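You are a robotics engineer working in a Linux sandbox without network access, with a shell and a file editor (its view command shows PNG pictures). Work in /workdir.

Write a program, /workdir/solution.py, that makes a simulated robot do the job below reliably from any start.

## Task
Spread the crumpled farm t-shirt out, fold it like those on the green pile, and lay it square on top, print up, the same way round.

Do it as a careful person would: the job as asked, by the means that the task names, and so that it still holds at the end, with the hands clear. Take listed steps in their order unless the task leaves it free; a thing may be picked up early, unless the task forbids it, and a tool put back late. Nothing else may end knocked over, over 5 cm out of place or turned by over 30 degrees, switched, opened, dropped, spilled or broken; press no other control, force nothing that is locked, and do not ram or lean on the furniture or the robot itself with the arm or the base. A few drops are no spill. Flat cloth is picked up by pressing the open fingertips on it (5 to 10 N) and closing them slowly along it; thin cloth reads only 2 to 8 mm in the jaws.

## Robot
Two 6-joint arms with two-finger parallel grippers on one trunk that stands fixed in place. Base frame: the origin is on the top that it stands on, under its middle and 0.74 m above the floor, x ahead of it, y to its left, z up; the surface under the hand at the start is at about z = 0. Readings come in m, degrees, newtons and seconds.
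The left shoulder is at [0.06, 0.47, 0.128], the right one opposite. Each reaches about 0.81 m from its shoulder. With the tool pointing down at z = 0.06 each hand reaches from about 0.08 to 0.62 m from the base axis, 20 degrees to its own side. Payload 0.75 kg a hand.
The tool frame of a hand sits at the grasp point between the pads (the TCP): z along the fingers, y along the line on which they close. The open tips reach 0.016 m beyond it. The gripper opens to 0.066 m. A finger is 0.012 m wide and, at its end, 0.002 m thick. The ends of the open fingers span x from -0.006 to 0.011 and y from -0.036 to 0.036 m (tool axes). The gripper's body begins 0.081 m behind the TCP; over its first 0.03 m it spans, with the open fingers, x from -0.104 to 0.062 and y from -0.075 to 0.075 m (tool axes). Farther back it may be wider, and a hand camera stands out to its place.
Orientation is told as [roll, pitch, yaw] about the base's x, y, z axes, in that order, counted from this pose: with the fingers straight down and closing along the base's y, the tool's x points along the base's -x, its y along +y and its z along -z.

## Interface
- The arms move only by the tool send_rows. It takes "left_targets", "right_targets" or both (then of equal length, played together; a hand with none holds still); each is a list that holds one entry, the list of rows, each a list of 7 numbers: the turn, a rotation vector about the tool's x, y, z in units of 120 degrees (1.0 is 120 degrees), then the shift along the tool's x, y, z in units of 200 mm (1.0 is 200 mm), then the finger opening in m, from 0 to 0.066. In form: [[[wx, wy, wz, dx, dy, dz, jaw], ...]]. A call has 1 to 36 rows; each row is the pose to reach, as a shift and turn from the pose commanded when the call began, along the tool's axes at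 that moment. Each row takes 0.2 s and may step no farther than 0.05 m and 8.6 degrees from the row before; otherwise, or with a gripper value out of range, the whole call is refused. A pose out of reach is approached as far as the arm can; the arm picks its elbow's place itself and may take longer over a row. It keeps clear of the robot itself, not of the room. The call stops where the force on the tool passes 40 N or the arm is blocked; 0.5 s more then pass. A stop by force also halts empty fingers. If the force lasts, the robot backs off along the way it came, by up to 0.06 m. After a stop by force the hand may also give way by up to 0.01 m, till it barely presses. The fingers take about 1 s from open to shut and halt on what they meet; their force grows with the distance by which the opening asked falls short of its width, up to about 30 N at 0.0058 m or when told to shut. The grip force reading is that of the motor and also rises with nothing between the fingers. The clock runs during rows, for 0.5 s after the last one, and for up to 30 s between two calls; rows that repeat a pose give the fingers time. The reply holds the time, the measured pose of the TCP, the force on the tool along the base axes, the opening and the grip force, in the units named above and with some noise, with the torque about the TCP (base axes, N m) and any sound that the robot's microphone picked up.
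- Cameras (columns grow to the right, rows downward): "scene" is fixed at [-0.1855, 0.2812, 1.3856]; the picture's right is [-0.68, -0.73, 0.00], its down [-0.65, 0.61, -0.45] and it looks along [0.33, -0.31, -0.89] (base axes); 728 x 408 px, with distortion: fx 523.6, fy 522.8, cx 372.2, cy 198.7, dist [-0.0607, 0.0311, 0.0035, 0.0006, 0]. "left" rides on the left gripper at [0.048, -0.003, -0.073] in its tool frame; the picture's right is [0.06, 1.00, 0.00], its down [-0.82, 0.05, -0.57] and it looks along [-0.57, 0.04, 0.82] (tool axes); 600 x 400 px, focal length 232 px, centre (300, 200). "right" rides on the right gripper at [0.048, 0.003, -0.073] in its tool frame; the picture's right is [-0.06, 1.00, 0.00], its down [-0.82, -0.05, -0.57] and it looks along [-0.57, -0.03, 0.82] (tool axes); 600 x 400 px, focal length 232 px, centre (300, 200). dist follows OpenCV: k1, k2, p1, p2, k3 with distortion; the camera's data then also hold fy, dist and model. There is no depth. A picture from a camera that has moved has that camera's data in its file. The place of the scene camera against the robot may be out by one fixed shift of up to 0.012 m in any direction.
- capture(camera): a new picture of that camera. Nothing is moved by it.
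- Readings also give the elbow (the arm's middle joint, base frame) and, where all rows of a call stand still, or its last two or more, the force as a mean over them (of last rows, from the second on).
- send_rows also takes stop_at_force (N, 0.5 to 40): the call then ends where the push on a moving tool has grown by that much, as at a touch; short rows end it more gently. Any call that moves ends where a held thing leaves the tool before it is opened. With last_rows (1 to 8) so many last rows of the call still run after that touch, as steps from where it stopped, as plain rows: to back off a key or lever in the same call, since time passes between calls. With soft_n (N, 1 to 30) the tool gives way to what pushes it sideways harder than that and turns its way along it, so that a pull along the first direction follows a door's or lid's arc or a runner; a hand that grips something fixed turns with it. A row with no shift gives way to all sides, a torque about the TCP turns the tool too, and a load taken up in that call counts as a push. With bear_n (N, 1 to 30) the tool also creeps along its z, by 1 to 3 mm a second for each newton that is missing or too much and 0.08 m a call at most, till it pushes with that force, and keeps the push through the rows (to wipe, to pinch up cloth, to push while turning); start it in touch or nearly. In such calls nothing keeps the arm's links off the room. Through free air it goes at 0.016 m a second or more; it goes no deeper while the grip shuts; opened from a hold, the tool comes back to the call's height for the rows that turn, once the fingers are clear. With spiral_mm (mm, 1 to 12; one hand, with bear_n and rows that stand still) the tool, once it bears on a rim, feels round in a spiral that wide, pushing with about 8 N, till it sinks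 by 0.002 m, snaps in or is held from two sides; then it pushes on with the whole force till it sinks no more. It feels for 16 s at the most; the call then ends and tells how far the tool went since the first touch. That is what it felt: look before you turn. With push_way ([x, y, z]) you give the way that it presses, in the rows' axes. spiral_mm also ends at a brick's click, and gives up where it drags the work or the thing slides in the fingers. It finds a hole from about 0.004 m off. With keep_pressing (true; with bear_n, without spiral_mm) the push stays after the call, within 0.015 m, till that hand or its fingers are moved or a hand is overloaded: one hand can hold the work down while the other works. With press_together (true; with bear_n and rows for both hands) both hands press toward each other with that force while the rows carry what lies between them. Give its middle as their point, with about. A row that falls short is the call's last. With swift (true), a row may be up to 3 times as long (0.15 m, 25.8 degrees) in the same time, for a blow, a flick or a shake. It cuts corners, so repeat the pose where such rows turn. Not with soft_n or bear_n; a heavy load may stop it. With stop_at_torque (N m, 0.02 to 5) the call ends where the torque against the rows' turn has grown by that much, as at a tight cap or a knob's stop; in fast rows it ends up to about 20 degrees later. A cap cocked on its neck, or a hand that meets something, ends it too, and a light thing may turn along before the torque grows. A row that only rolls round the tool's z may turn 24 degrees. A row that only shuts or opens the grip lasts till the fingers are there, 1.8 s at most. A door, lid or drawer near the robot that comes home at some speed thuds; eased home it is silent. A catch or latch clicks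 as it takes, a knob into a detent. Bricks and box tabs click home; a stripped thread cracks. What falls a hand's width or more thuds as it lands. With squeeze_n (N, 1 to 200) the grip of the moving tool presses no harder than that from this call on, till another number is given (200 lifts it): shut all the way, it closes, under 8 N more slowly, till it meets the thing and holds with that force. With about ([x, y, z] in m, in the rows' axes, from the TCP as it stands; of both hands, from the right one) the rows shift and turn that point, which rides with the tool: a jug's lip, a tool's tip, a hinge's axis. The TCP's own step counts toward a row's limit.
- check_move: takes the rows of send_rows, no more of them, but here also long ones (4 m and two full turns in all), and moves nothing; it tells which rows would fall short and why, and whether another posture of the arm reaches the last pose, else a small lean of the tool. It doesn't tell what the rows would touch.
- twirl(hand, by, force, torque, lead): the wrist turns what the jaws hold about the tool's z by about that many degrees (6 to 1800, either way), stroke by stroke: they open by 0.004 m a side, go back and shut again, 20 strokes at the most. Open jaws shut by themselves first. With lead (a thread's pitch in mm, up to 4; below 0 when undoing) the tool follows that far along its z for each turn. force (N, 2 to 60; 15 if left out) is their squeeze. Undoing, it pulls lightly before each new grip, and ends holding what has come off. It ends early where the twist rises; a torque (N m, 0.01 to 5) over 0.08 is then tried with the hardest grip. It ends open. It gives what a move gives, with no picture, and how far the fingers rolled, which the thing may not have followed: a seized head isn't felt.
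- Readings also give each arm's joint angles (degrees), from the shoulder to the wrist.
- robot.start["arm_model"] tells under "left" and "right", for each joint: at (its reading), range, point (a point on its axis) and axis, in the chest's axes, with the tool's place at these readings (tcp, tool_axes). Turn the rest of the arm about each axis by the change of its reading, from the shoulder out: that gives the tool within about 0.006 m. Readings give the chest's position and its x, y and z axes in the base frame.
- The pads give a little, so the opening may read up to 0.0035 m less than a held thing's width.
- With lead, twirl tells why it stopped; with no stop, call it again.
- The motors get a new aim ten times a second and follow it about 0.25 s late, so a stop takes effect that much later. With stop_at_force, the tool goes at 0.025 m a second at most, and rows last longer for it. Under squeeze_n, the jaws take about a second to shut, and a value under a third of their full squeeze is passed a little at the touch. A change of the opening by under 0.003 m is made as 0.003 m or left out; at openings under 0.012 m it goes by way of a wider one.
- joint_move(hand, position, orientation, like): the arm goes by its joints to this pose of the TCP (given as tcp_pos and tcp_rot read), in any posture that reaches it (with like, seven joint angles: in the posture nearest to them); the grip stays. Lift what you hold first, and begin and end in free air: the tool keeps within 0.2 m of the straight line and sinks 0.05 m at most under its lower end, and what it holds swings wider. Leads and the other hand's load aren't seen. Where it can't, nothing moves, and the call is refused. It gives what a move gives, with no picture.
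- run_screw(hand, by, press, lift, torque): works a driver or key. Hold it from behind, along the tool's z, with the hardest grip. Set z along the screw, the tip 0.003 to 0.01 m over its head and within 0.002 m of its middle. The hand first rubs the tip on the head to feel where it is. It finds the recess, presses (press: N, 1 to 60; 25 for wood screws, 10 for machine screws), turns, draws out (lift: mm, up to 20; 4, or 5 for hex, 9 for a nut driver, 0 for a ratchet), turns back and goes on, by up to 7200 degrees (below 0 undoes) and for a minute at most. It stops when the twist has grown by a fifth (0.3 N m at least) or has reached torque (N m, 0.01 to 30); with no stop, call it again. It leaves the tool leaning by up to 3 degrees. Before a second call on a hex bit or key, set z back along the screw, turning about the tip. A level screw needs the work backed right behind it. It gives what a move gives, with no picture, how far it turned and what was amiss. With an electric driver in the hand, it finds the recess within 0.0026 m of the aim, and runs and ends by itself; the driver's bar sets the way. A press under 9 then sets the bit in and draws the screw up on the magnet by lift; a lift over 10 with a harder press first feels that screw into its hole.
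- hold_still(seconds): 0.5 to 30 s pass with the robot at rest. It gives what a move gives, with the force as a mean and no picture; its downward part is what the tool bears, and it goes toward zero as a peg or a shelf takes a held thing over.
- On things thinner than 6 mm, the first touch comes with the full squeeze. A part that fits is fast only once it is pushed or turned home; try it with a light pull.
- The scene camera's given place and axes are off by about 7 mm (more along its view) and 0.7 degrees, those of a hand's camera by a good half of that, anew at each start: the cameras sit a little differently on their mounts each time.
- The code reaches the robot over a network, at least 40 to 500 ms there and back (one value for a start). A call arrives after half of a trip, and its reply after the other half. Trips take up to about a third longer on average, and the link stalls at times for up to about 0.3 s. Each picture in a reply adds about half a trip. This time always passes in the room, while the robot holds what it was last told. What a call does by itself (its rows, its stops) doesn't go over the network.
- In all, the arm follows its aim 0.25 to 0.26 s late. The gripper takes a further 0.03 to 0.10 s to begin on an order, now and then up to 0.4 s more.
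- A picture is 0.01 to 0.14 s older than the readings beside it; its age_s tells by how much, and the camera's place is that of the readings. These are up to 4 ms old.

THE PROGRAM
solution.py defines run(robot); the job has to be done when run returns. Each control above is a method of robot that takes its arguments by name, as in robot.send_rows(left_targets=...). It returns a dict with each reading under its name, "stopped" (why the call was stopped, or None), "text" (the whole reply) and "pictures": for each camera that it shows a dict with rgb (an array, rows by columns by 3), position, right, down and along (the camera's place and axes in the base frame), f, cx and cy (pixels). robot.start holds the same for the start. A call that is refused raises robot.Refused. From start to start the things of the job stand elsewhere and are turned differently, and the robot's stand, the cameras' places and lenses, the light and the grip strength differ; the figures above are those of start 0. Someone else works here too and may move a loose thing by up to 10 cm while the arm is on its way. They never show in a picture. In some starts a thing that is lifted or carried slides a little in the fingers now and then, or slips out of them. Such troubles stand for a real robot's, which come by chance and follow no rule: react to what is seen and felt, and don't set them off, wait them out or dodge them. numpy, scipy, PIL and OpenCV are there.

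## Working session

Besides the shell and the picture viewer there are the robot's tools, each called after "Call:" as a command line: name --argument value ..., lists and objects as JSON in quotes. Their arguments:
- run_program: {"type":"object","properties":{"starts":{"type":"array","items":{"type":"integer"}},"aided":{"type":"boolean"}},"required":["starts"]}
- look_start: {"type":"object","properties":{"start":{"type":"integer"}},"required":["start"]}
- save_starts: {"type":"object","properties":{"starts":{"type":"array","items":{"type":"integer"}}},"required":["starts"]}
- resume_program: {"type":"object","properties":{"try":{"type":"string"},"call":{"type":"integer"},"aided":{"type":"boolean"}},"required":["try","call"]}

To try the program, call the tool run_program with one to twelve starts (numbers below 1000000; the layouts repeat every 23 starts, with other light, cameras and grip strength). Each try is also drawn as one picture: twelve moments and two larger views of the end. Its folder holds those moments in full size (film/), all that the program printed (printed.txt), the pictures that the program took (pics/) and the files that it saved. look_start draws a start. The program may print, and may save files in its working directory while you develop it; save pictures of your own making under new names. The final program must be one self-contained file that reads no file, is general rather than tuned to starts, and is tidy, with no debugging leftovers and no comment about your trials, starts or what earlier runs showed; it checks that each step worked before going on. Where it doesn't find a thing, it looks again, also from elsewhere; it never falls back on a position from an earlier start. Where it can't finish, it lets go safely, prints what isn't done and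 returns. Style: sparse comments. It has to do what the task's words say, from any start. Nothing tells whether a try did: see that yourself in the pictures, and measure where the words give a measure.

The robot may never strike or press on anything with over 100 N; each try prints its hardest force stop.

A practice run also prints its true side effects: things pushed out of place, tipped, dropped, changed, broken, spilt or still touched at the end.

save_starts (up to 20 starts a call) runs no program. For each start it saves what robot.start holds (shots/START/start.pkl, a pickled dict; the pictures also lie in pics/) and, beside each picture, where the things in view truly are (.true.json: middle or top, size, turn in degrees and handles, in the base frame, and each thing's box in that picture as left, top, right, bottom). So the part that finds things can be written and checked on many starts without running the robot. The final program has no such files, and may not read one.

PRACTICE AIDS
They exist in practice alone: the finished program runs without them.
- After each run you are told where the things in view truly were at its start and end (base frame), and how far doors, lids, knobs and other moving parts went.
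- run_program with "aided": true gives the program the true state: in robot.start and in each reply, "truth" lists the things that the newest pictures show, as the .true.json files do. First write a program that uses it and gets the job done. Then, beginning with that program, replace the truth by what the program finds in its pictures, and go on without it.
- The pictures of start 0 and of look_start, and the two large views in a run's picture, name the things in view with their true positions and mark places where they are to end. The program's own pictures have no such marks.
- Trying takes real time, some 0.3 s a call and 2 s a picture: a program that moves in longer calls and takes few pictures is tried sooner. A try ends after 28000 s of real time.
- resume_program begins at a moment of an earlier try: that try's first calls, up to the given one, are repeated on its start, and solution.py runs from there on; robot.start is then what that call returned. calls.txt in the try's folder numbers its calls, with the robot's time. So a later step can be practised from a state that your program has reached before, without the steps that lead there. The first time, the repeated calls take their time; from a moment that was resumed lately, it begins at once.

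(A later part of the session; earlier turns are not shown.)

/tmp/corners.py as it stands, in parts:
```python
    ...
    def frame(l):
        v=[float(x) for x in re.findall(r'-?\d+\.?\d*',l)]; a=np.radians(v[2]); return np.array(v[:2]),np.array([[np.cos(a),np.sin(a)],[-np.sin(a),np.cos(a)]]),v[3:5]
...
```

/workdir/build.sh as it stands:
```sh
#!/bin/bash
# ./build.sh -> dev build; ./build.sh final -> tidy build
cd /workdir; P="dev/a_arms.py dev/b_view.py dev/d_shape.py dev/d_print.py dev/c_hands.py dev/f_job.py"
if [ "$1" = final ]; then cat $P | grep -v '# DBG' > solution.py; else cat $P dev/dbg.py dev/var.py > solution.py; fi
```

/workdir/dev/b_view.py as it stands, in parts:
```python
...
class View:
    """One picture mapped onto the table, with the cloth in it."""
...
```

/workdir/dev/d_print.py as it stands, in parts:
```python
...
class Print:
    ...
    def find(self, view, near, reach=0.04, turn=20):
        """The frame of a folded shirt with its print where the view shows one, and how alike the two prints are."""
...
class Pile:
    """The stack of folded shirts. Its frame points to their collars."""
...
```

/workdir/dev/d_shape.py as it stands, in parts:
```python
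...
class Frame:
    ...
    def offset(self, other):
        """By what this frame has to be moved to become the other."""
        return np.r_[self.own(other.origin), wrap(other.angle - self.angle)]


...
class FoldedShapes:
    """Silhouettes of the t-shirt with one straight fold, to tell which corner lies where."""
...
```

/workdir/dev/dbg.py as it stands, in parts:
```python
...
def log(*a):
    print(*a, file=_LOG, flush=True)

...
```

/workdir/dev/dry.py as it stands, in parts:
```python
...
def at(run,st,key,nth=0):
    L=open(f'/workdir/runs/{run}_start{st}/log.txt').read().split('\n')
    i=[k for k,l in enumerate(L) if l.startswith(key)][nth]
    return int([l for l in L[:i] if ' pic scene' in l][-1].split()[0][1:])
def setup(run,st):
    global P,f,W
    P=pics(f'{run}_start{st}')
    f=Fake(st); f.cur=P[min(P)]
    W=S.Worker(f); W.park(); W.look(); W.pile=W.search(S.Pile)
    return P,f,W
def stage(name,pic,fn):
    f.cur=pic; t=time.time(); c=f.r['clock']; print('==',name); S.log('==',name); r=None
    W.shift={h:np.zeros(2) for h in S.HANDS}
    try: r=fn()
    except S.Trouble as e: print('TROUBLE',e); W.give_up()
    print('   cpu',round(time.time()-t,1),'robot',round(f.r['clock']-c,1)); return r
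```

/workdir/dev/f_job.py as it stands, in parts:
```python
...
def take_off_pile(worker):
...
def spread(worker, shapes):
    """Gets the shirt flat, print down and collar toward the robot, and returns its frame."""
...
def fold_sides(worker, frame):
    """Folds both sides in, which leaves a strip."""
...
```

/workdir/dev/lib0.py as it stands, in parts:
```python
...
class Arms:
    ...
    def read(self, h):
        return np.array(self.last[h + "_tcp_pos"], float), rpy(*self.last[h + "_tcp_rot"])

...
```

```bash
cd /workdir && cat dev/d_shape.py dev/d_print.py dev/c_hands.py
```

```text
# Half a t-shirt, from the middle of the hem round to the neck: along its axis, across it.
HALF_SHIRT = np.array([[0, 0], [0, 0.156], [0.258, 0.156], [0.26, 0.2], [0.335, 0.245], [0.43, 0.048], [0.422, 0]])
SHIRT = np.vstack([HALF_SHIRT, HALF_SHIRT[-2:0:-1] * [1, -1]])
CORNERS = SHIRT[[1, -1, 4, -4]]
HEM, SLEEVES = [0, 1], [2, 3]


def drawn(*polygons):
    mask = np.zeros(MAP_SHAPE, np.uint8)
    for polygon in polygons:
        cv2.fillPoly(mask, [np.round(to_cell(polygon) * 16).astype(np.int32)], 1, shift=4)
    return mask > 0


def overlap(a, b):
    return (a & b).sum() / max((a | b).sum(), 1)


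class Frame:
    """Coordinates along and across a direction on the table."""

    def __init__(self, origin, angle):
        self.origin, self.angle = np.asarray(origin, float), angle
        self.along = direction(angle)
        self.across = left_of(self.along)

    def table(self, uv):
        return self.origin + np.asarray(uv) @ [self.along, self.across]

    def own(self, xy):
        return (np.asarray(xy) - self.origin) @ np.transpose([self.along, self.across])

    def moved(self, u=0.0, v=0.0, turn=0.0):
        return Frame(self.table([u, v]), self.angle + turn)

    def offset(self, other):
        """By what this frame has to be moved to become the other."""
        return np.r_[self.own(other.origin), wrap(other.angle - self.angle)]


def fit_flat(mask):
    """The frame of the flat t-shirt, collar toward the robot, that fits the silhouette best, and how well it does."""
    ring, model = outline(mask, 0.004), resampled(SHIRT, 0.002)
    tree, middle = cKDTree(model), GRID[mask].mean(0)
    starts = [Frame(middle - 0.225 * direction(a), a) for a in range(160, 201, 10)]
    first = max(starts, key=lambda f: overlap(drawn(f.table(SHIRT)), mask))
    found = optimize.least_squares(lambda q: tree.query(Frame(q[:2], q[2]).own(ring))[0], [*first.origin, first.angle],
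                                   x_scale=[0.01, 0.01, 2], loss="cauchy", f_scale=0.004).x
    frame = Frame(found[:2], found[2])
    return frame, overlap(drawn(frame.table(SHIRT)), mask)


def fit_box(mask):
    """The rectangle that most of the outline follows: its frame, pointing ahead, and its half sizes."""
    ring = outline(mask, 0.004)
    middle, _, angle = cv2.minAreaRect(ring.astype(np.float32))
    first = Frame(middle, wrap(angle, 90))
    found = optimize.least_squares(lambda q: (abs(Frame(q[:2], q[2]).own(ring)) - q[3:]).max(1),
                                   [*middle, first.angle, *abs(first.own(ring)).max(0)],
                                   x_scale=[0.01, 0.01, 2, 0.01, 0.01], loss="cauchy", f_scale=0.004).x
    return Frame(found[:2], found[2]), found[3:]


def outermost(frame, mask, side, u0, u1, slant=0.0):
    """The point of the outline, between two places along the frame, that lies farthest to one side."""
    uv = frame.own(outline(mask))
    uv = uv[(uv[:, 0] > u0) & (uv[:, 0] < u1)]
    if not len(uv):
        raise Trouble("the shirt is not where it was left")
    return uv[(side * uv[:, 1] + slant * uv[:, 0]).argmax()]


def edge_at(frame, points, side, u0, u1):
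    """How far from the frame's axis the points on one side lie; nan where there are none."""
    uv = frame.own(points) * [1, side]
    v = uv[(uv[:, 0] > u0) & (uv[:, 0] < u1) & (uv[:, 1] > 0.04), 1]
    return np.median(v) if len(v) > 4 else np.nan


def side_edges(frame, mask, u):
    edges = {h: edge_at(frame, outline(mask), side, u - 0.008, u + 0.008) for h, side in SIDE_OF.items()}
    if np.isnan(list(edges.values())).any():
        raise Trouble("the shirt's edges are not in view")
    return {h: frame.table([u, side * edges[h]]) for h, side in SIDE_OF.items()}


def end_at(frame, mask, sign):
    uv = frame.own(outline(mask)) * sign
    u = uv[(abs(uv[:, 1]) < 0.05) & (uv[:, 0] > 0), 0]
    if len(u) < 3:
        raise Trouble("the shirt's end is not in view")
    return sign * np.percentile(u, 70)


def follow(frame, before, points, side):
    """The frame, moved along with the half of the outline that is not being folded."""
    def placed(q):
        return Frame(q[:2] - 0.25 * direction(q[2]), q[2])
    kept = frame.own(before)
    tree = cKDTree(kept[side * kept[:, 1] < 0.06])
    q = [*frame.table([0.25, 0]), frame.angle]
    for scale in (0.015, 0.004):
        uv = placed(q).own(points)
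        use = side * uv[:, 1] < 0.045
        weight = np.interp(uv[use, 0], [0.1, 0.3], [0.5, 1])
        q = optimize.least_squares(lambda q: weight * tree.query(placed(q).own(points[use]))[0], q,
                                   x_scale=[0.01, 0.01, 2], loss="cauchy", f_scale=scale).x
    return placed(q)


def folded_along(angle, offset):
    """The t-shirt's two parts and its corners once it is folded on a line, as places along and off that line."""
    line = Frame([0.225, 0] + offset * direction(angle + 90), angle)
    edge = line.own(resampled(SHIRT, 0.008))
    parts = [np.stack([edge[:, 0], (side * edge[:, 1]).clip(0)], -1)[side * edge[:, 1] > -0.008] for side in (1, -1)]
    corners = line.own(CORNERS)
    return parts, np.stack([corners[:, 0], abs(corners[:, 1])], -1), corners[:, 1] < 0


def coarse(polygons, middle):
    image = np.zeros((62, 80), np.uint8)
    for polygon in polygons:
        if len(polygon) > 2:
            cv2.fillPoly(image, [np.round((polygon - [middle - 0.4, -0.04]) * 1600).astype(np.int32)], 1, shift=4)
    return image


def centred(polygons):
    """A coarse picture of the polygons, with their middle at the picture's, and where that middle was."""
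    guess = np.vstack(polygons)[:, 0].mean()
    middle = guess + 0.01 * (np.nonzero(coarse(polygons, guess))[1].mean() - 40)
    return coarse(polygons, middle).ravel().astype(np.float32), middle


class FoldedShapes:
    """Silhouettes of the t-shirt with one straight fold, to tell which corner lies where."""

    def __init__(self):
        self.folds = [folded_along(a, d) for a in range(0, 360, 5) for d in np.arange(0, 0.25, 0.012)]
        images, self.middles = zip(*(centred(parts) for parts, _, _ in self.folds))
        self.images = np.array(images)

    def fit(self, mask):
        """Overlap of the best shape, the places of CORNERS in it, and which of them lie clear of the other part."""
        ring, best = outline(mask, 0.004), (0.0,)
        hull = cv2.approxPolyDP(cv2.convexHull(ring.astype(np.float32)), 0.012, True)[:, 0]
        for a, b in zip(hull, np.roll(hull, -1, 0)):
            if length(b - a) < 0.2:
                continue
            for turn in (-4, 0, 4):
                line = Frame((a + b) / 2, heading(b - a) + turn)
                for inset in (0.005, -0.005):
                    image, middle = centred([line.own(ring) - [0, inset]])
                    shared = self.images @ image
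                    scores = shared / (self.images.sum(1) + image.sum() - shared)
                    i = scores.argmax()
                    if scores[i] > best[0]:
                        best = scores[i], i, Frame(line.table([middle - self.middles[i], inset]), line.angle)
        if len(best) == 1:
            return 0.0, None, None
        score, i, line = best
        parts, corners, in_second = self.folds[i]
        clear = [c[1] < 0.04 or len(parts[1 - k]) < 3
                 or cv2.pointPolygonTest(parts[1 - k].astype(np.float32), tuple(map(float, c)), True) < -0.02
                 for c, k in zip(corners, in_second.astype(int))]
        return score, line.table(corners), np.array(clear)


def sampled(image, frame, half):
    """The part of a map round a frame's origin, turned so that the frame's axis points up."""
    u, v = (CELL * np.arange(n, -n - 1, -1) for n in np.round(np.asarray(half) / CELL).astype(int))
    cells = to_cell(frame.table(np.stack(np.meshgrid(u, v, indexing="ij"), -1))).astype(np.float32)
    return cv2.remap(image.astype(np.float32), cells[..., 0], cells[..., 1], cv2.INTER_LINEAR)


def ink(view):
    """How much redder and bluer than the cloth each place on it is, and where no arm hides it."""
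    clear = ~grown(grown(grown(view.dark, 0.008), -0.012), 0.008)
    on_cloth = grown(grown(view.green, 0.016), -0.02)
    colour = cv2.GaussianBlur(view.rgb[..., ::2].astype(np.float32), (0, 0), 1.0)
    return (colour - np.median(colour[view.green], axis=0) - 0.05).clip(0) * (on_cloth & clear)[..., None], clear


class Print:
    """The print on a folded shirt, to find the same print elsewhere."""

    HALF = np.array([0.056, 0.066])

    def __init__(self, view, frame):
        logo = view.orange & (length(GRID - frame.origin) < 0.1)
        if logo.sum() < 30:
            raise Trouble("the print does not show")
        self.place = frame.own(GRID[logo].mean(0)) - [0.026, 0]
        self.image = sampled(ink(view)[0], frame.moved(*self.place), self.HALF)

    def find(self, view, near, reach=0.04, turn=20):
        """The frame of a folded shirt with its print where the view shows one, and how alike the two prints are."""
        def summed(image, weights):
            return cv2.matchTemplate(image, weights, cv2.TM_CCORR)
        (image, clear), best = ink(view), (-1, near)
        strength = (self.image ** 2).sum(-1)
        for angle in range(-turn, turn + 1):
            frame = near.moved(*self.place, angle)
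            part = sampled(image, frame, self.HALF + reach)
            shown = summed(sampled(clear, frame, self.HALF + reach), strength).clip(1e-6)
            seen = summed((part ** 2).sum(-1), np.ones_like(strength)).clip(0) + 0.02 * strength.sum()
            match = summed(part, self.image) / np.sqrt(shown * seen) * (shown / strength.sum()) ** 0.15
            cell = np.unravel_index(match.argmax(), match.shape)
            if match[cell] > best[0]:
                best = match[cell], frame.moved(*(CELL * (np.array(match.shape) // 2 - cell) - self.place))
        return best[1], best[0]


class Pile:
    """The stack of folded shirts. Its frame points to their collars."""

    TOP = 0.042

    def __init__(self, view):
        for piece in pieces(view.cloth, 0.028):
            top = View(view.pic, 0.02).cloth & View(view.pic, 0.031).cloth & grown(piece, 0.006)
            self.frame, self.half = fit_box(top)
            if (view.orange & piece).sum() > 30 and abs(top.sum() * CELL ** 2 / (4 * self.half.prod()) - 1) < 0.05:
                self.outline = self.frame.own(outline(piece))
                self.print = Print(View(view.pic, self.TOP), self.frame)
                return
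        raise Trouble("the pile is not in view")

    def mask(self):
        return grown(drawn(self.frame.table(self.outline)), 0.006)

    def track(self, pic):
        """Follows the pile if it has been moved, and tells whether its own print lies bare."""
        view = View(pic, self.TOP)
        if self.print.find(view, self.frame, 0.002, 1)[1] > 0.972:
            return True
        frame, alike = self.print.find(view, self.frame, 0.11)
        log("   pile?", self.frame.offset(frame).round(3), round(alike, 3))  # DBG
        if alike > 0.965:
            self.frame = frame
        return alike > 0.965


class Grip:
    """A pinch: its pose on the map, how wide the fingers start, and how the hand creeps and leans as they shut."""

    def __init__(self, hand, spot, room, opening, inward, creep=0.0, scoop=0.0):
        self.hand, self.pose, self.room, self.opening = hand, spot, room, opening
        self.inward, self.creep, self.scoop = inward, creep, scoop
        self.xy = spot[:2] + creep * inward


class Worker:
    """Looks and pinches. Places are those of the scene camera's map; `shift` takes them to a hand's readings."""

    PARK = {"left": pose((0.27, 0.55), 0.2, 20, 0, 0), "right": pose((0.31, -0.45), 0.2, 5, 0, 0)}
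    LOOKOUT = {"left": pose((0.3, 0.25), 0.35, 0, 0, 0), "right": pose((0.33, -0.25), 0.33, 0, 0, 0)}

    def __init__(self, robot):
        self.view = View(robot.start["pictures"]["scene"])
        self.wall = find_wall(self.view.pic)
        self.arms = Arms(robot, self.wall)
        self.shift = {h: np.zeros(2) for h in HANDS}
        self.shift_known = set()
        self.pile = None

    def look(self, z=0.004, camera="scene"):
        self.view = View(self.arms.picture(camera), z)
        return self.view

    def search(self, find):
        """What `find` makes of the view. Where it fails, each hand in turn moves and lends its own camera."""
        try:
            return find(self.view)
        except Trouble as trouble:
            missing, z = trouble, self.view.z
        for hand in HANDS:
            self.arms.go({hand: self.LOOKOUT[hand]}, anyway=True)
            views = [self.look(z), self.look(z, hand)]
            self.park([hand])
            for view in [self.look(z)] + views:
                with suppress(Trouble):
                    self.view = view
                    return find(view)
        raise missing

    def shirt(self, z=0.004):
        """The silhouette of the shirt on the table."""
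        def beside_pile(view):
            found = pieces(view.cloth & ~self.pile.mask())
            if not found:
                raise Trouble("the shirt is not in view")
            return found[0]
        self.pile.track(self.look(z).pic)
        return self.search(beside_pile)

    def free_edges(self, z):
        """Points of the shirt's outline that border on bare table."""
        view, pile = self.look(z), self.pile.mask()
        ring = np.vstack([outline(piece) for piece in pieces(view.cloth & ~pile, 0.0006)])
        c, r = np.round(to_cell(ring)).astype(int).T
        return ring[~grown(view.dark | ~view.seen | pile, 0.008)[r, c]]

    def at(self, hand, xy, z, toward=None, **more):
        """A pose over a place on the map; `toward` is the way the fingertips lean (degrees along x and y)."""
        xy = np.asarray(xy[:2]) + self.shift[hand]
        if toward is not None:
            more.update(lean=outward(hand, xy) @ toward, side=left_of(outward(hand, xy)) @ toward)
        return pose(xy, z, **more)

    def both(self, places, z, **more):
        return {h: self.at(h, places[h], z, **{name: v[h] if isinstance(v, dict) else v for name, v in more.items()})
                for h in HANDS}

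    def _roomiest(self, hand, xy, yaws, slack, dip=(0, 0)):
        """A pose at one of the yaws, give or take `slack`, and its room. Its fingertips are level but for `dip`."""
        spot = self.at(hand, xy, 0.018, jaw=0)
        out = outward(hand, spot)
        turn, lean, yaw = (a.ravel() for a in np.meshgrid(np.linspace(-slack, slack, 2 * int(slack // 8) + 1),
                                                          np.arange(-52, 53, 4), yaws))
        roll = wrap(yaw + turn - heading(out))
        poses = np.tile(spot, (len(turn), 1))
        poses[:, YAW] = heading(out) + roll
        toward = lean[:, None] * direction(poses[:, YAW]) + dip
        poses[:, LEAN], poses[:, SIDE] = toward @ out, toward @ left_of(out)
        other = self.arms.aim[OTHER[hand]]
        room = np.min([clearance(hand, poses + pose((0, 0), dz, 0, 0, 0, 0), self.arms.wall[hand], other)
                       for dz in (0, 0.045)], axis=0)
        best = np.argmax(4000 * room.clip(None, 0.018) - 0.4 * abs(lean) - 15 * abs(turn) / (slack + 1)
                         - 0.05 * abs(roll) - 99 * (abs(roll) > 140))
        poses[best, :2] = xy
        return poses[best], room[best]

    def tip_grip(self, hand, tip, inset=0.013, opening=0.045, slack=45):
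        """A pinch across a corner of the cloth."""
        place, inward = tip
        for turn in (slack, 90):
            spot, room = self._roomiest(hand, place + inset * inward, heading(inward) + np.array([0, 180]), turn)
            if room > 0.002:
                break
        return Grip(hand, spot, room, opening, inward)

    def edge_grip(self, hand, edge, inward, yaw, bite=0.017, opening=0.036, slack=8, dip=0, scoop=0):
        """A pinch in which one finger holds the cloth down while the other scoops its edge up."""
        spot, room = self._roomiest(hand, edge + (bite - opening / 2) * inward, [yaw], slack, dip * inward)
        return Grip(hand, spot, room, opening, inward, opening / 2, scoop)

    def sight(self, hand, xy):
        """Matches the hand camera's silhouette round xy to the scene camera's, and so renews the hand's shift."""
        close = View(self.arms.picture(hand), self.view.z)
        guess = xy + self.shift[hand]
        n, reach = 50, 13 if hand in self.shift_known else 22
        weight = (close.seen & ~grown(close.dark, 0.004)) * np.exp(-(length(GRID - guess) / 0.06) ** 2)
        c, r = np.round(to_cell(guess)).astype(int)
        patch = np.pad(((close.cloth * 2.0 - 1) * weight).astype(np.float32), n)[r:r + 2 * n + 1, c:c + 2 * n + 1]
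        c, r = np.round(to_cell(xy)).astype(int)
        scene = ((self.view.cloth * 2.0 - 1) * ~self.view.dark).astype(np.float32)
        m = n + reach
        match = cv2.matchTemplate(np.pad(scene, m)[r:r + 2 * m + 1, c:c + 2 * m + 1], patch, cv2.TM_CCORR)
        match /= max(np.abs(patch).sum(), 1.0)
        steps = np.arange(-reach, reach + 1)
        cost = 0.03 * (steps[:, None] ** 2 + steps ** 2) / reach ** 2
        j, i = np.unravel_index((match - cost).argmax(), match.shape)
        log("   sight", hand, np.round(self.shift[hand], 3), CELL * np.array([steps[j], steps[i]]), match[j, i].round(2), patch.clip(0).sum().round())  # DBG
        if match[j, i] > 0.75 and patch.clip(0).sum() > 25:
            self.shift[hand] = self.shift[hand] + CELL * np.array([steps[j], steps[i]])
            self.shift_known.add(hand)
            for h in HANDS:
                if h not in self.shift_known:
                    self.shift[h] = self.shift[hand].copy()
                self.arms.wall[h] = self.wall + self.shift[h][0]

    def pinch(self, grip, height=0.0, least=0.0):
        """Takes cloth that lies `height` thick and tells where; with under `least` in the jaws it bites once more."""
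        arms, h, spot = self.arms, grip.hand, grip.pose
        log("   grip", h, grip.pose.round(3).tolist(), grip.room.round(3))  # DBG
        if grip.room < -0.004:
            raise Trouble("the cloth is out of reach")

        def over(z, by=0.0):
            return {h: self.at(h, spot[:2] + by, z + height, yaw=spot[YAW], lean=spot[LEAN], side=spot[SIDE],
                               jaw=grip.opening)}
        fingers = orientation(h, over(0)[h])[:2, 2]
        arms.go(over(0.095, -0.06 * fingers), over(0.06))
        for deeper in (0, 0.006):
            self.sight(h, spot[:2])
            by = deeper * grip.inward - 0.016 * fingers + arms.lag(h)[:2].clip(-0.01, 0.01)
            arms.go(over(0.05, by), over(0.022, by), exact=True)
            self._shut(grip, 6 if height else 4)
            if arms.holds(h) and (deeper or arms.width(h) > least):
                return grip.xy + deeper * grip.inward
            log("   MISSED", arms.width(h))  # DBG
            if arms.holds(h):
                self.let_go([h], grip.opening, {h: -grip.creep * grip.inward})
            arms.go({h: pose(z=0.05 + height)}, {**over(0.06), "rows": 4}, exact=True)
        raise Trouble("the fingers did not catch the cloth")

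    def _shut(self, grip, pressing_rows):
        arms, h = self.arms, grip.hand
        now, out = arms.aim[h], outward(h, arms.aim[h])
        shut = [{h: pose(jaw=0)}]
        if grip.creep:
            lean, side = now[LEAN:JAW] + grip.scoop * np.array([out, left_of(out)]) @ grip.inward
            shut = [{h: pose(now[:2] + grip.creep * grip.inward, now[2] - 0.0002 * grip.scoop, lean=lean, side=side,
                             jaw=0), "rows": 4}, {h: pose(), "rows": 5}]
        press = 4 if length(now[:2] - SHOULDER[h][:2]) < 0.25 else 6
        try:
            arms.go({h: pose(), "rows": pressing_rows}, *shut, exact=True, bear_n=press, squeeze_n=28,
                    push_way=(orientation(h, now).T @ -UP).tolist())
        except Trouble:
            log("   PINCHSTOP", arms.width(h))  # DBG
            arms.go({h: pose(z=arms.aim[h][2] + 0.004, jaw=0), "rows": 5}, exact=True, squeeze_n=27)
        # A slack grip tightens when it is given a new limit.
        for squeeze in (15, 28):
            if arms.holds(h) and arms.now[h + "_grasp_force"] < 18:
                arms.go({h: pose(), "rows": 2}, exact=True, squeeze_n=squeeze)

    def check(self, hands=HANDS):
        if not all(self.arms.holds(h) for h in hands):
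            raise Trouble("the cloth is not in the fingers")

    def let_go(self, hands=HANDS, opening=0.04, sweep=None):
        """Opens and draws back. With `sweep` ({hand: shift}) the hands move that way as they open."""
        arms = self.arms
        legs = [{h: pose(jaw=opening) for h in hands}]
        spots = {h: arms.aim[h][:3] for h in hands}
        if sweep:
            spots = {h: spots[h] + [*sweep[h], 0.003] for h in hands}
            legs = [{**{h: pose((arms.aim[h][:2] + spots[h][:2]) / 2, jaw=opening) for h in hands}, "rows": 3},
                    {**{h: pose(spots[h], spots[h][2]) for h in hands}, "rows": 3}]
        away = {h: spots[h] - (0.01 if sweep else 0.03) * arms.fingers(h) + 0.03 * UP for h in hands}
        arms.go(*legs, exact=True)
        arms.go({h: pose(away[h], away[h][2]) for h in hands}, anyway=True)

    def drawn_back(self, hand, z):
        p = self.arms.aim[hand]
        return pose((min(p[0], self.arms.wall[hand] - 0.22), p[1]), max(p[2], z), side=0)

    def park(self, hands=HANDS):
        self.arms.go({h: self.drawn_back(h, 0.11) for h in hands}, {h: self.PARK[h] for h in hands}, anyway=True)

    def give_up(self):
        """Puts down whatever is held and gets both hands clear, from wherever they are."""
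        arms = self.arms
        with suppress(Trouble):
            high = [h for h in HANDS if arms.holds(h) and arms.aim[h][2] > 0.16]
            if high:
                arms.go({h: pose((0.3, 0.15 + 0.15 * SIDE_OF[h]), 0.08, lean=10, side=0) for h in high})
        with suppress(Trouble):
            arms.go({h: pose(z=max(arms.aim[h][2], 0.02) + 0.012, jaw=0.04) for h in HANDS}, exact=True)
        with suppress(Trouble):
            cramped = {h: length(arms.aim[h][:2] - SHOULDER[h][:2]) < 0.25 for h in HANDS}
            arms.go({h: pose(p[:2] + 0.03 * cramped[h] * outward(h, p), max(p[2], 0.09) + 0.02)
                     for h, p in arms.aim.items()}, anyway=True)
        for hands in (["left"], ["right"], HANDS):
            with suppress(Trouble):
                self.park(hands)

    def attempt(self, step, *arguments):
        """Runs a step whose outcome the next look will judge."""
        try:
            step(self, *arguments)
        except Trouble:
            log("trouble", sys.exc_info()[1])  # DBG
            self.give_up()

    def lay(self, starts, ends, depth, **turning):
        """Legs that lay cloth, hanging `depth` below the hands, down and draw it out.

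        `turning` gives parts of the pose as {hand: (shares of the way, values)}."""
        return [{h: self.at(h, starts[h] + t * (ends[h] - starts[h]), 0.028 + (depth - 0.028) * (1 - t) ** 0.65,
                            **{name: np.interp(t, *v[h]) for name, v in turning.items()})
                 for h in starts} for t in (0, 0.25, 0.5, 0.7, 0.87, 0.97, 1)]
```

```bash
cd /workdir && cat dev/dbg.py dev/dry.py dev/fake.py; cat /tmp/t4.py; cat res.py; cat setvar.py
```

```text
np.set_printoptions(suppress=True)

import json, time, pickle, sys, traceback
_T0 = time.time()
_LOG = open("log.txt", "w")
_N = [0]
def log(*a):
    print(*a, file=_LOG, flush=True)

def _shirt(r):
    for t in r.get("truth", []) or []:
        if t["name"] == "green farm t-shirt":
            return t

class Spy:
    def __init__(self, robot):
        self.r = robot; self.start = robot.start; self.Refused = robot.Refused; self.n = 0; self.truth = _shirt(robot.start); self.recs = []
    def __getattr__(self, name):
        f = getattr(self.r, name)
        def call(**kw):
            r = f(**kw); self.n += 1
            if name == "capture":
                t = _shirt(r); self.truth = t or self.truth
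                log(f"#{self.n} pic {kw['camera']} t={r.get('clock')}", (t["own_corners"], t["neck"], t["lies_open"], t["top_z"]) if t else "")
                self.recs.append(dict(n=self.n, cam=kw["camera"], truth=r.get("truth"), pos=[float(v) for v in r["pictures"][kw["camera"]]["position"]]))
                json.dump(self.recs, open("recs.json", "w"))
            elif name != "check_move":
                s = f"#{self.n} {name} t={r['clock']} wall={time.time()-_T0:.0f} stop={r['stopped']} {[k for k in kw if 'targets' not in k]}"
                for h in HANDS:
                    if h + "_targets" in kw or kw.get("hand") == h:
                        s += f" | {h[0]} p={r[h+'_tcp_pos']} r={r[h+'_tcp_rot']} F={r[h+'_force']} w={r[h+'_grip_width']} g={r[h+'_grasp_force']}"
                odd = [l for l in r["text"].split("\n") if not l.startswith(("left", "right", "clock", "chest"))]
                log(s, odd or "")
            return r
        return call

def snap(view, name, pts=(), lines=(), box=(0.0, 0.66, -0.36, 0.58)):
    im = (view.rgb[..., ::-1] * 170).clip(0, 255).astype(np.uint8)
    im = cv2.resize(im, None, fx=2, fy=2, interpolation=cv2.INTER_CUBIC)
    cols = [(0, 0, 255), (255, 0, 0), (0, 255, 255), (255, 0, 255)]
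    for i, l in enumerate(lines):
        cv2.polylines(im, [np.round(to_cell(l) * 2 + 0.5).astype(np.int32)], False, cols[i % 4], 1)
    for i, p in enumerate(pts):
        cv2.circle(im, tuple(np.round(to_cell(np.array(p)[:2]) * 2 + 0.5).astype(int).tolist()), 5, cols[i % 4], 2)
    (c0, r0), (c1, r1) = (to_cell([box[1], box[3]]) * 2).astype(int), (to_cell([box[0], box[2]]) * 2).astype(int)
    _N[0] += 1
    cv2.imwrite(f"s{_N[0]:03d}_{name}.jpg", im[r0:r1, c0:c1])

def mark(W, name, extra=(), lines=()):
    snap(W.view, name, [], list(lines) + [np.array([t[0], t[0] + 0.04 * t[1]]) for t in extra])

def boxline(f, half):
    return f.table(np.array([[1, 1], [1, -1], [-1, -1], [-1, 1], [1, 1]]) * half)

def guide(frame):
    H = STRIP_HALF
    return [frame.table([[0, -H], [0.43, -H], [0.43, H], [0, H], [0, -H]])]

def profile(name, frame, points, side):
    log("   PROFILE", name, side, frame.origin.round(3), round(frame.angle, 1), ' '.join('%4.0f' % (1000 * edge_at(frame, points, side, u - 0.015, u + 0.015)) for u in (0.03, 0.1, 0.17, 0.22, 0.27, 0.32, 0.37)))

_STARTS = [[0.2822, 0.3097, 0.3283], [0.347, 0.4629, 0.3358], [0.2951, 0.376, 0.2913], [0.3104, 0.3255, 0.264], [0.2935, 0.4506, 0.3489], [0.2668, 0.3591, 0.3474], [0.2644, 0.358, 0.3381], [0.3045, 0.4594, 0.2755], [0.2803, 0.3115, 0.3076], [0.3307, 0.4246, 0.3141], [0.3704, 0.4619, 0.2981], [0.2932, 0.4269, 0.3147]]
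def variant(robot):
    return int(length(np.array(_STARTS) - robot.start["left_tcp_pos"]).argmin())

import sys,glob; sys.path.insert(0,'/workdir/dev'); sys.path.insert(0,'/workdir')
from fake import *
import util,time
def pics(d):
    return {r['n']:util.load(p) for r,p in util.scenes('/workdir/runs/'+d)}
def at(run,st,key,nth=0):
    L=open(f'/workdir/runs/{run}_start{st}/log.txt').read().split('\n')
    i=[k for k,l in enumerate(L) if l.startswith(key)][nth]
    return int([l for l in L[:i] if ' pic scene' in l][-1].split()[0][1:])
def setup(run,st):
    global P,f,W
    P=pics(f'{run}_start{st}')
    f=Fake(st); f.cur=P[min(P)]
    W=S.Worker(f); W.park(); W.look(); W.pile=W.search(S.Pile)
    return P,f,W
def stage(name,pic,fn):
    f.cur=pic; t=time.time(); c=f.r['clock']; print('==',name); S.log('==',name); r=None
    W.shift={h:np.zeros(2) for h in S.HANDS}
    try: r=fn()
    except S.Trouble as e: print('TROUBLE',e); W.give_up()
    print('   cpu',round(time.time()-t,1),'robot',round(f.r['clock']-c,1)); return r
# kinematic dry run: checks row limits and clearances, replays start pictures
import sys, os, pickle, numpy as np
sys.path.insert(0,'/workdir'); os.makedirs('/tmp/t',exist_ok=True); os.chdir('/tmp/t')
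import solution as S
from scipy.spatial.transform import Rotation as Rot
class Fake:
    class Refused(Exception): pass
    def __init__(s,st,pics=None):
        import json
        s.start=pickle.load(open(f'/workdir/shots/{st}/start.pkl','rb')); s.start['truth']=json.load(open(f'/workdir/shots/{st}/pics/000_scene.true.json'))['things']
        s.r=dict(s.start); s.pics=pics or []; s.cur=s.start['pictures']['scene']; s.wall=0.6+[t for t in s.start['truth'] if t['name'].startswith('folded')][0]['centre'][0]-0.153
        s.P={h:(np.array(s.r[h+'_tcp_pos']),Rot.from_euler('xyz',s.r[h+'_tcp_rot'],degrees=True).as_matrix()@S.FINGERS_DOWN) for h in S.HANDS}
    def capture(s,camera):
        if camera=='scene' and s.pics: s.cur=s.pics.pop(0)
        if camera=='scene': return {'pictures':{camera:s.cur}}
        p,R=s.P[camera]; import cv2
        pic=dict(position=p+R@[0.048,0,-0.073],right=R@[0,1.,0],down=R@[-0.82,0,-0.57],along=R@[-0.57,0,0.82],f=232.,cx=300.,cy=200.)
        u,v=np.meshgrid(np.arange(600),np.arange(400)); d=pic['along']+((u-300)/232)[...,None]*pic['right']+((v-200)/232)[...,None]*pic['down']
        P=pic['position']+d*((0.004-pic['position'][2])/np.minimum(d[...,2],-1e-3))[...,None]; uv=S.project(s.cur,P).clip(-9,9999).astype(np.float32)
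        pic['rgb']=cv2.remap(s.cur['rgb'],uv[...,0],uv[...,1],1); return {'pictures':{camera:pic}}
    def par(s,h):
        a=S.Arms.__new__(S.Arms); a.now={h+'_tcp_pos':s.P[h][0],h+'_tcp_rot':Rot.from_matrix(s.P[h][1]@S.FINGERS_DOWN).as_euler('xyz',degrees=True),h+'_grip_width':0}
        return a.measured(h)
    def hold_still(s,seconds): return s.r
    def send_rows(s,**k):
        hs=[h for h in S.HANDS if h+'_targets' in k]; n=len(k[hs[0]+'_targets'][0]); assert n<=36
        P0=dict(s.P); worst=(9,); f=3 if k.get('swift') else 1; s.r=dict(s.r)
        for i in range(n):
            for h in hs:
                row=np.array(k[h+'_targets'][0][i]); p=P0[h][0]+P0[h][1]@row[3:6]*0.2; R=P0[h][1]@Rot.from_rotvec(row[:3]*np.radians(120)).as_matrix()
                assert np.linalg.norm(p-s.P[h][0])<=0.05*f and np.degrees(Rot.from_matrix(s.P[h][1].T@R).magnitude())<=8.6*f,(i,h)
                s.P[h]=(p,R); s.r[h+'_grip_width']=max(row[6],0.002); s.r[h+'_grasp_force']=25
            for h in hs: worst=min(worst,(round(float(S.clearance(h,s.par(h),s.wall,s.par(S.OTHER[h]))),3),h,i,s.par(h).round(2).tolist()))
        for h in hs:
            s.r[h+'_tcp_pos']=s.P[h][0].round(4).tolist(); s.r[h+'_tcp_rot']=Rot.from_matrix(s.P[h][1]@S.FINGERS_DOWN).as_euler('xyz',degrees=True).round(1).tolist()
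        s.r['clock']=round(s.r['clock']+0.2*n+0.8,1)
        if worst[0]<0.006 or os.environ.get('V'): print('t',s.r['clock'],'rows',n,'tight',worst)
        s.r['stopped']=None
        return s.r
import sys; sys.path.insert(0,'/workdir/dev')
from dry import *
for run,st in (('019',6),('019',2),('019',9),('019',15)):
    P,f,W=setup(run,st)
    for g,L,sw in ((0.038,0.475,True),(0.055,0.495,False)):
        S.CARRY_GRIP=g; S.FOLD_TRAVEL=L; S.V['swift']=sw
        def half():
            m=W.shirt(0.007); S.fold_in_half(W,S.fit_box(m)[0],m)
        stage(f'half {st} {L}',P[at(run,st,'STRIP')],half)
        def tr():
            p=S.Packet(W); print(p.faults); S.carry_to_pile(W,p); f.cur=P[at(run,st,'   SEEN done')]; print(S.faults_on_pile(W,p))
        stage(f'carry {g}',P[at(run,st,'PACKET')],tr)
# res.py RUN out rows starts... ; rows like strip,packet:0,there:0,packet:-1,done
import sys,glob,cv2,numpy as np,re
run,out,rows=sys.argv[1:4]; cols=[]
CROP=dict(strip=(110,630,290,590),flat=(80,660,170,730),packet=(60,400,300,600),slid=(130,470,440,740))
for s in sys.argv[4:]:
    d=f'runs/{run}_start{s}' if ':' not in s else 'runs/%s_start%s'%tuple(s.split(':')); col=[]
    v=re.search(r'variant \d+ (.*)',open(d+'/log.txt').read()); v=re.sub(r"'\w+': |[{}']",'',v[1]) if v else ''
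    for row in rows.split(','):
        n,i=(row+':-1').split(':')[:2]; r0,r1,c0,c1=CROP.get(n,(340,660,640,940))
        f=sorted(glob.glob(f'{d}/s*_{n}.jpg'),key=lambda p:int(p.split('/s')[-1].split('_')[0]))
        im=cv2.imread(f[int(i)])[r0:r1,c0:c1].copy() if len(f)>int(i) and f else np.zeros((r1-r0,c1-c0,3),np.uint8)
        col.append(cv2.resize(im,(300,im.shape[0]*300//im.shape[1]),interpolation=cv2.INTER_AREA))
    im=np.vstack(col); cv2.putText(im,s+' '+v,(3,14),0,0.5,(0,0,160),1); cols.append(im)
im=np.hstack(cols); f=min(1,1500/im.shape[1]); cv2.imwrite(out,cv2.resize(im,None,fx=f,fy=f,interpolation=cv2.INTER_AREA))
import sys,pickle,re
T=[pickle.load(open(f'/workdir/shots/{s}/start.pkl','rb'))['left_tcp_pos'] for s in sys.argv[1:]]
s=open('dev/dbg.py').read().split('\n_STARTS')[0]
s+=f'\n_STARTS = {T}\ndef variant(robot):\n    return int(length(np.array(_STARTS) - robot.start["left_tcp_pos"]).argmin())\n\n'
open('dev/dbg.py','w').write(s)
```

```bash
cd /workdir && ./build.sh && cat > /tmp/t5.py <<'E'
import sys; sys.path.insert(0,'/workdir/dev')
from dry import *
import pickle,json,os
# Pile() on parked pictures of runs 019, 018 and start pics
for run in ('019','018'):
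  for d in sorted(glob.glob(f'/workdir/runs/{run}_start*')):
    st=int(d.split('start')[-1])
    P,f,W=setup(run,st)
    p=W.pile
    sc=[]
    for n in sorted(P):
        v=S.View(P[n],p.TOP)
        a=p.print.find(v,p.frame,0.002,1)[1]
        if a<0.972:
            fr,b=p.print.find(v,p.frame,0.11)
            sc.append(f"{n}:{a:.2f}/{b:.3f}{p.frame.offset(fr).round(3).tolist() if b>0.9 else ''}")
    print(run,st,p.frame.origin.round(3),round(p.frame.angle,1),(2*p.half).round(3),len(P),' '.join(sc),flush=True)
E
time python /tmp/t5.py
```

```text
019 0 [ 0.145 -0.212] 0.9 [0.215 0.179] 28 142:0.30/0.888 144:0.47/0.838 146:0.44/0.815 169:0.33/0.849 171:0.41/0.865 173:0.51/0.828 177:0.51/0.895 178:0.51/0.896 179:0.51/0.896
019 10 [ 0.145 -0.236] 1.2 [0.217 0.182] 28 131:0.46/0.736 133:0.72/0.753 135:0.48/0.728 154:0.74/0.987[-0.006, -0.014, -10.0] 156:0.74/0.986[-0.006, -0.014, -10.0] 158:0.74/0.986[-0.006, -0.014, -10.0] 162:0.73/0.985[-0.006, -0.014, -10.0] 163:0.73/0.985[-0.006, -0.014, -10.0] 164:0.73/0.985[-0.006, -0.014, -10.0] 174:0.72/0.982[-0.006, -0.014, -10.0]
019 13 [ 0.146 -0.223] -0.4 [0.218 0.181] 33 243:0.48/0.694 245:0.36/0.697 247:0.68/0.683 270:0.92/0.988[-0.003, -0.008, -6.0] 272:0.92/0.988[-0.003, -0.008, -6.0] 274:0.92/0.988[-0.003, -0.008, -6.0] 278:0.91/0.985[-0.003, -0.008, -6.0] 279:0.91/0.985[-0.003, -0.008, -6.0] 280:0.91/0.985[-0.003, -0.008, -6.0]
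019 15 [ 0.15  -0.239] 0.2 [0.217 0.181] 36 220:0.97/0.967[0.0, 0.0, 0.0] 222:0.74/0.846 224:0.56/0.728 226:0.60/0.607 247:0.97/0.969[0.0, 0.0, 0.0] 249:0.97/0.965[0.0, 0.0, 0.0] 251:0.96/0.955[0.0, 0.001, 1.0] 255:0.93/0.933[0.0, 0.0, 0.0] 256:0.93/0.932[0.0, 0.0, 0.0] 257:0.93/0.932[0.0, 0.0, 0.0]
019 17 [ 0.137 -0.222] 1.0 [0.212 0.179] 31 155:0.88/0.879 157:0.60/0.674 159:0.57/0.590 161:0.54/0.584
019 2 [ 0.187 -0.232] 0.8 [0.216 0.18 ] 28 132:0.26/0.759 134:0.33/0.752 136:0.41/0.720 155:0.85/0.853 157:0.88/0.878 159:0.85/0.853 163:0.87/0.872 164:0.87/0.872 165:0.87/0.871
019 23 [ 0.143 -0.23 ] 0.6 [0.215 0.18 ] 31 159:0.78/0.778 161:0.36/0.811 163:0.55/0.805 165:0.74/0.768 188:0.84/0.843 190:0.57/0.796 192:0.40/0.759 194:0.74/0.765 198:0.76/0.888 199:0.76/0.888 200:0.76/0.888
019 3 [ 0.121 -0.232] 0.7 [0.212 0.179] 35 255:0.66/0.658 257:0.52/0.649 259:0.68/0.699 282:0.88/0.989[-0.005, -0.008, -6.0] 284:0.88/0.989[-0.005, -0.008, -6.0] 286:0.88/0.989[-0.005, -0.008, -6.0] 290:0.87/0.988[-0.005, -0.008, -6.0] 291:0.87/0.988[-0.005, -0.008, -6.0] 292:0.87/0.988[-0.005, -0.008, -6.0] 304:0.87/0.988[-0.005, -0.008, -6.0]
019 4 [ 0.199 -0.222] 0.6 [0.214 0.18 ] 30 134:0.86/0.863 136:0.82/0.819 138:0.87/0.869 157:0.87/0.874 159:0.81/0.810 161:0.80/0.798 163:0.80/0.798 167:0.73/0.735 168:0.74/0.736 169:0.74/0.735
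019 5 [ 0.146 -0.236] -0.3 [0.215 0.18 ] 31 155:0.92/0.923[0.0, 0.0, 0.0] 157:0.74/0.736 159:0.76/0.757 161:0.72/0.724 182:0.97/0.983[-0.0, -0.004, -3.0] 184:0.97/0.985[-0.002, -0.005, -4.0] 186:0.97/0.985[-0.002, -0.005, -4.0] 188:0.97/0.984[-0.002, -0.005, -4.0] 192:0.97/0.984[-0.002, -0.005, -4.0] 193:0.97/0.984[-0.002, -0.005, -4.0] 194:0.97/0.984[-0.002, -0.005, -4.0] 204:0.96/0.982[-0.002, -0.005, -4.0]
019 6 [ 0.146 -0.234] 0.2 [0.217 0.178] 30 136:0.75/0.746 138:0.22/0.674 140:0.45/0.687 142:0.34/0.672 161:0.93/0.928[0.0, 0.0, 0.0] 163:0.32/0.885 165:0.34/0.847 167:0.43/0.827 171:0.35/0.910[0.018, -0.004, -4.0] 172:0.34/0.911[0.018, -0.004, -4.0] 173:0.34/0.910[0.018, -0.004, -4.0]
019 9 [ 0.134 -0.242] 1.1 [0.218 0.182] 29 148:0.94/0.943[0.0, 0.0, 0.0] 150:0.93/0.926[0.0, 0.0, 0.0] 152:0.92/0.918[0.0, 0.0, 0.0] 175:0.88/0.981[-0.003, -0.011, -7.0] 177:0.83/0.946[-0.005, -0.011, -7.0] 179:0.81/0.939[-0.005, -0.011, -7.0] 183:0.80/0.948[-0.005, -0.011, -7.0] 184:0.80/0.947[-0.005, -0.011, -7.0] 185:0.80/0.947[-0.005, -0.011, -7.0] 197:0.86/0.980[-0.005, -0.011, -7.0]
018 1 [ 0.153 -0.238] 0.9 [0.217 0.181] 23 168:0.26/0.788 170:0.36/0.590 172:0.43/0.600 176:0.38/0.795 177:0.38/0.795
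018 11 [ 0.14  -0.221] 1.1 [0.216 0.18 ] 23 158:0.28/0.439 160:0.37/0.459 164:0.25/0.466 165:0.25/0.468
018 12 [ 0.15  -0.227] 0.1 [0.217 0.18 ] 23 185:0.57/0.741 187:0.39/0.661 189:0.60/0.604 193:0.63/0.942[-0.007, 0.004, -7.0] 194:0.63/0.942[-0.007, 0.004, -7.0]
018 14 [ 0.146 -0.207] 1.0 [0.218 0.18 ] 25 154:0.95/0.954[0.0, 0.0, 0.0] 176:0.31/0.539 178:0.67/0.816 182:0.63/0.691 186:0.63/0.709 190:0.61/0.685 191:0.61/0.685
018 16 [ 0.139 -0.239] 0.7 [0.216 0.182] 25 163:0.38/0.528 165:0.51/0.854 169:0.69/0.828 173:0.69/0.713 177:0.76/0.759 178:0.76/0.756
018 18 [ 0.216 -0.243] 0.2 [0.214 0.18 ] 22 128:0.46/0.491 146:0.44/0.482 148:0.80/0.871 152:0.72/0.819 156:0.75/0.811 157:0.75/0.813
018 19 [ 0.13  -0.225] 0.7 [0.214 0.179] 25 196:0.46/0.720 198:0.17/0.772 200:0.59/0.677 204:0.80/0.916[-0.001, -0.014, -6.0] 205:0.80/0.916[-0.001, -0.014, -6.0]
018 20 [ 0.188 -0.223] 0.5 [0.216 0.181] 22 117:0.91/0.909[0.0, 0.002, 0.0] 135:0.30/0.472 137:0.57/0.844 141:0.88/0.882 145:0.89/0.901[0.002, -0.004, -3.0] 146:0.89/0.902[0.002, -0.004, -3.0]
018 21 [ 0.167 -0.243] 0.3 [0.217 0.182] 18 145:0.94/0.939[0.0, 0.0, 0.0]
018 22 [ 0.209 -0.208] 0.6 [0.214 0.179] 22 130:0.86/0.859 152:0.20/0.353 154:0.46/0.763 158:0.83/0.846 162:0.88/0.880 163:0.88/0.880
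018 7 [ 0.145 -0.243] 0.7 [0.217 0.181] 14 
018 8 [ 0.159 -0.238] -0.3 [0.215 0.181] 22 118:0.91/0.915[0.0, 0.002, 0.0] 136:0.07/0.472 138:0.42/0.778 142:0.78/0.810 146:0.72/0.771 147:0.72/0.771
real	1m21.600s
user	1m21.387s
sys	0m1.041s
```

```bash
cd /workdir && cat > /tmp/t6.py <<'E'
import sys; sys.path.insert(0,'/workdir/dev')
from dry import *
import pickle,json,os
sh=S.FoldedShapes()
run='019'
for st in map(int,sys.argv[1:]):
    P,f,W=setup(run,st)
    L=open(f'/workdir/runs/{run}_start{st}/log.txt').read().split('\n')
    n=sum(l.startswith('state') for l in L)
    seq=[P[at(run,st,'state',i)] for i in range(n)]
    f.pics=list(seq)
    fr=stage(f'spread {st} {n}',seq[0],lambda:S.spread(W,sh))
    f.pics=[]
    if fr is None: continue
    a,b=at(run,st,'state',n-1),at(run,st,'STRIP')
    f.pics=[P[k] for k in sorted(P) if a<=k<=b]
    print(len(f.pics))
    r=stage('sides',seq[-1],lambda:S.fold_sides(W,fr))
    f.pics=[]
    stage('off',P[at(run,st,'   SEEN done')],lambda:S.take_off_pile(W))
E
time python /tmp/t6.py 0 6 2 9; grep -E '^(==|state|trouble|   tight|STRIP|   FLAT)' /tmp/t/log.txt
```

```text
== spread 0 4
   cpu 2.3 robot 90.0
9
== sides
   cpu 2.0 robot 90.6
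== off
t 269.0 rows 2 tight (-0.002, 'left', 0, [0.11, -0.15, 0.1, -89.12, 11.98, -0.7, 0.0])
t 271.2 rows 7 tight (0.005, 'left', 0, [0.11, -0.15, 0.07, -89.12, 11.98, -0.7, 0.0])
   cpu 4.4 robot 121.6
== spread 6 4
   cpu 2.2 robot 91.4
9
== sides
   cpu 2.3 robot 89.4
== off
   cpu 4.1 robot 122.6
== spread 2 4
   cpu 2.3 robot 93.0
9
== sides
   cpu 2.3 robot 89.2
== off
   cpu 4.8 robot 120.4
== spread 9 4
   cpu 2.1 robot 89.8
10
== sides
   cpu 2.3 robot 107.6
== off
   cpu 4.3 robot 119.6
== spread 0 4
state 0.13 199 0.0 None 0 0
state 0.61 204 0.93 [ True  True  True  True] 0 0
state 0.94 179 0.95 [ True  True  True False] 0 0
   FLAT 0.422 [[0.325, -0.233], [0.35, 0.201]]
== sides
STRIP [0.289 0.139] 5.5 [0.411 0.154]
== off
trouble the shirt is not in view
trouble the shirt is not in view
trouble the shirt is not in view
== spread 6 4
state 0.16 97 0.0 None 0 0
state 0.62 156 0.94 [ True  True  True  True] 0 0
state 0.96 179 0.97 [ True  True  True  True] 0 0
   FLAT 0.42 [[0.319, -0.236], [0.328, 0.237]]
== sides
STRIP [0.286 0.129] -2.3 [0.417 0.142]
== off
trouble the shirt is not in view
trouble the shirt is not in view
trouble the shirt is not in view
== spread 2 4
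state 0.08 200 0.0 None 0 0
state 0.63 168 0.94 [ True  True  True  True] 0 0
state 0.94 180 0.95 [ True  True  True  True] 0 0
   FLAT 0.415 [[0.317, -0.237], [0.326, 0.241]]
== sides
STRIP [0.314 0.129] -2.6 [0.413 0.154]
== off
trouble the cloth is out of reach
trouble the cloth is out of reach
trouble the cloth is out of reach
== spread 9 4
state 0.16 261 0.0 None 0 0
state 0.63 210 0.95 [ True  True  True  True] 0 0
state 0.91 180 0.94 [ True  True False  True] 0 0
   FLAT 0.415 [[0.337, -0.189], [0.342, 0.216]]
== sides
STRIP [0.283 0.143] -2.0 [0.413 0.172]
== off
trouble the cloth is out of reach
trouble the cloth is out of reach
trouble the cloth is out of reach
real	0m38.153s
user	0m37.218s
sys	0m3.075s
```

```bash
cd /workdir && awk '/== off/{p=1} /== spread/{p=0} p' /tmp/t/log.txt | grep -E '^(==|trouble|   tight|   grip|   pile)' | head -60; grep -n "def take_off" -A22 dev/e13.py
```

```text
== off
   pile? [  0.01   -0.013 -10.   ] 0.895
   grip left [0.204, -0.156, 0.018, -89.12, 23.47, -5.014, 0.0] 0.025
   pile? [  0.01   -0.013 -10.   ] 0.895
trouble the shirt is not in view
   pile? [  0.01   -0.013 -10.   ] 0.895
   grip left [0.102, -0.209, 0.018, -89.12, 31.976, -1.244, 0.0] 0.028
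   pile? [  0.01   -0.013 -10.   ] 0.895
trouble the shirt is not in view
   pile? [  0.01   -0.013 -10.   ] 0.895
   grip left [0.084, -0.163, 0.018, -89.12, 11.98, -0.7, 0.0] 0.03
   pile? [  0.01   -0.013 -10.   ] 0.895
trouble the shirt is not in view
== off
   pile? [ 0.018 -0.004 -4.   ] 0.91
   grip left [0.206, -0.179, 0.018, -89.848, 31.241, -6.93, 0.0] 0.029
   pile? [ 0.018 -0.004 -4.   ] 0.91
trouble the shirt is not in view
   pile? [ 0.018 -0.004 -4.   ] 0.91
   grip left [0.104, -0.234, 0.018, -89.848, 35.951, -1.887, 0.0] 0.019
   pile? [ 0.018 -0.004 -4.   ] 0.91
trouble the shirt is not in view
   pile? [ 0.018 -0.004 -4.   ] 0.91
   grip left [0.086, -0.184, 0.018, -89.848, 23.991, -0.675, 0.0] 0.029
   pile? [ 0.018 -0.004 -4.   ] 0.91
trouble the shirt is not in view
== off
   pile? [-0.    -0.001 -1.   ] 0.872
   grip left [0.246, -0.176, 0.018, -89.248, 30.861, -8.462, 0.0] 0.02
   pile? [-0.    -0.001 -1.   ] 0.872
   grip right [0.322, -0.187, 0.018, 92.42, 0.0, 0.0, 0.0] 0.085
   grip left [0.236, -0.343, 0.018, -73.297, 51.849, 3.954, 0.0] -0.086
trouble the cloth is out of reach
   pile? [-0.    -0.001 -1.   ] 0.872
   grip left [0.146, -0.232, 0.018, -89.248, 47.697, -5.388, 0.0] 0.021
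   pile? [-0.    -0.001 -1.   ] 0.872
   grip right [0.322, -0.187, 0.018, 92.42, 0.0, 0.0, 0.0] 0.085
   grip left [0.236, -0.343, 0.018, -73.297, 51.849, 3.954, 0.0] -0.086
trouble the cloth is out of reach
   pile? [-0.    -0.001 -1.   ] 0.872
   grip left [0.126, -0.183, 0.018, -89.248, 27.879, -2.601, 0.0] 0.018
   pile? [-0.    -0.001 -1.   ] 0.872
   grip right [0.322, -0.187, 0.018, 92.42, 0.0, 0.0, 0.0] 0.085
   grip left [0.236, -0.343, 0.018, -73.297, 51.925, 2.787, 0.0] -0.084
trouble the cloth is out of reach
== off
   pile? [-0.005 -0.011 -7.   ] 0.948
   grip left [0.193, -0.186, 0.018, -88.922, 31.479, -5.752, 0.0] 0.025
   pile? [-0.005 -0.011 -7.   ] 0.948
   grip right [0.233, -0.083, 0.018, 83.768, 0.0, 0.0, 0.0] 0.085
   grip left [0.224, -0.365, 0.018, -78.339, 51.991, 0.949, 0.0] -0.091
trouble the cloth is out of reach
   pile? [-0.005 -0.011 -7.   ] 0.948
   grip left [0.092, -0.242, 0.018, -88.922, 43.995, -0.674, 0.0] 0.025
   pile? [-0.005 -0.011 -7.   ] 0.948
   grip right [0.233, -0.083, 0.018, 83.768, 0.0, 0.0, 0.0] 0.085
   grip left [0.224, -0.365, 0.018, -78.339, 51.991, 0.949, 0.0] -0.091
trouble the cloth is out of reach
   pile? [-0.005 -0.011 -7.   ] 0.948
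   grip left [0.073, -0.193, 0.018, -88.922, 27.998, 0.322, 0.0] 0.024
415:def take_off(W, pile):
416-    A = W.arms
417-    W.look(0.05)
418-    W.pinch(tip_grip(W, "left", (pile.table([0.06, 0.055]), -pile.across), 0, slack=16), 0.05)
419-    a, b = np.array([0.35, 0.52]), np.array([0.35, -0.02])
420-    legs = W.lay({"left": a}, {"left": b}, 0.48, lean={"left": ([0, 1], [50, 0])})
421-    A.go({"left": W.at("left", pile.table([0.06, 0.09]), 0.3, lean=50)}, {"left": W.at("left", (0.28, 0.02), 0.47, lean=55)}, {"left": W.at("left", (0.33, 0.33), 0.52, lean=45, yaw=-40)},
422-         {"left": W.at("left", a, 0.58, lean=60)}, {"left": pose(), "rows": 5}, *legs, step=0.042)
423-    W.let_go(["left"]); W.park()
424-    shirt_mask(W); mark(W, "off")
425-
426-V = {}
427-def run(robot):
428-    robot = Spy(robot)
429-    W = Worker(robot); A = W.arms
430-    pm = [m for m in W.view.pieces() if GRID[m][:, 1].mean() < -0.1][0]
431-    W.pile = grown(pm, 0.006)
432-    pile, W.size = find_pile(W)
433-    W.print = Print(View(W.view.pic, 0.042), pile)
434-    k = variant(robot)
435-    gaps = ((0.105, 0.06), (0.08, 0.105), (0.06, 0.08))[k % 3]
436-    V.update(top=0.135, half=0.076, tip=0.0, sleeve=0.183, swift=k // 3 % 2 == 0, slack=(0.012, 0.0)[k // 6])
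437-    log("variant", k, {"g": gaps, **{n: V[n] for n in ("swift", "slack")}})
```

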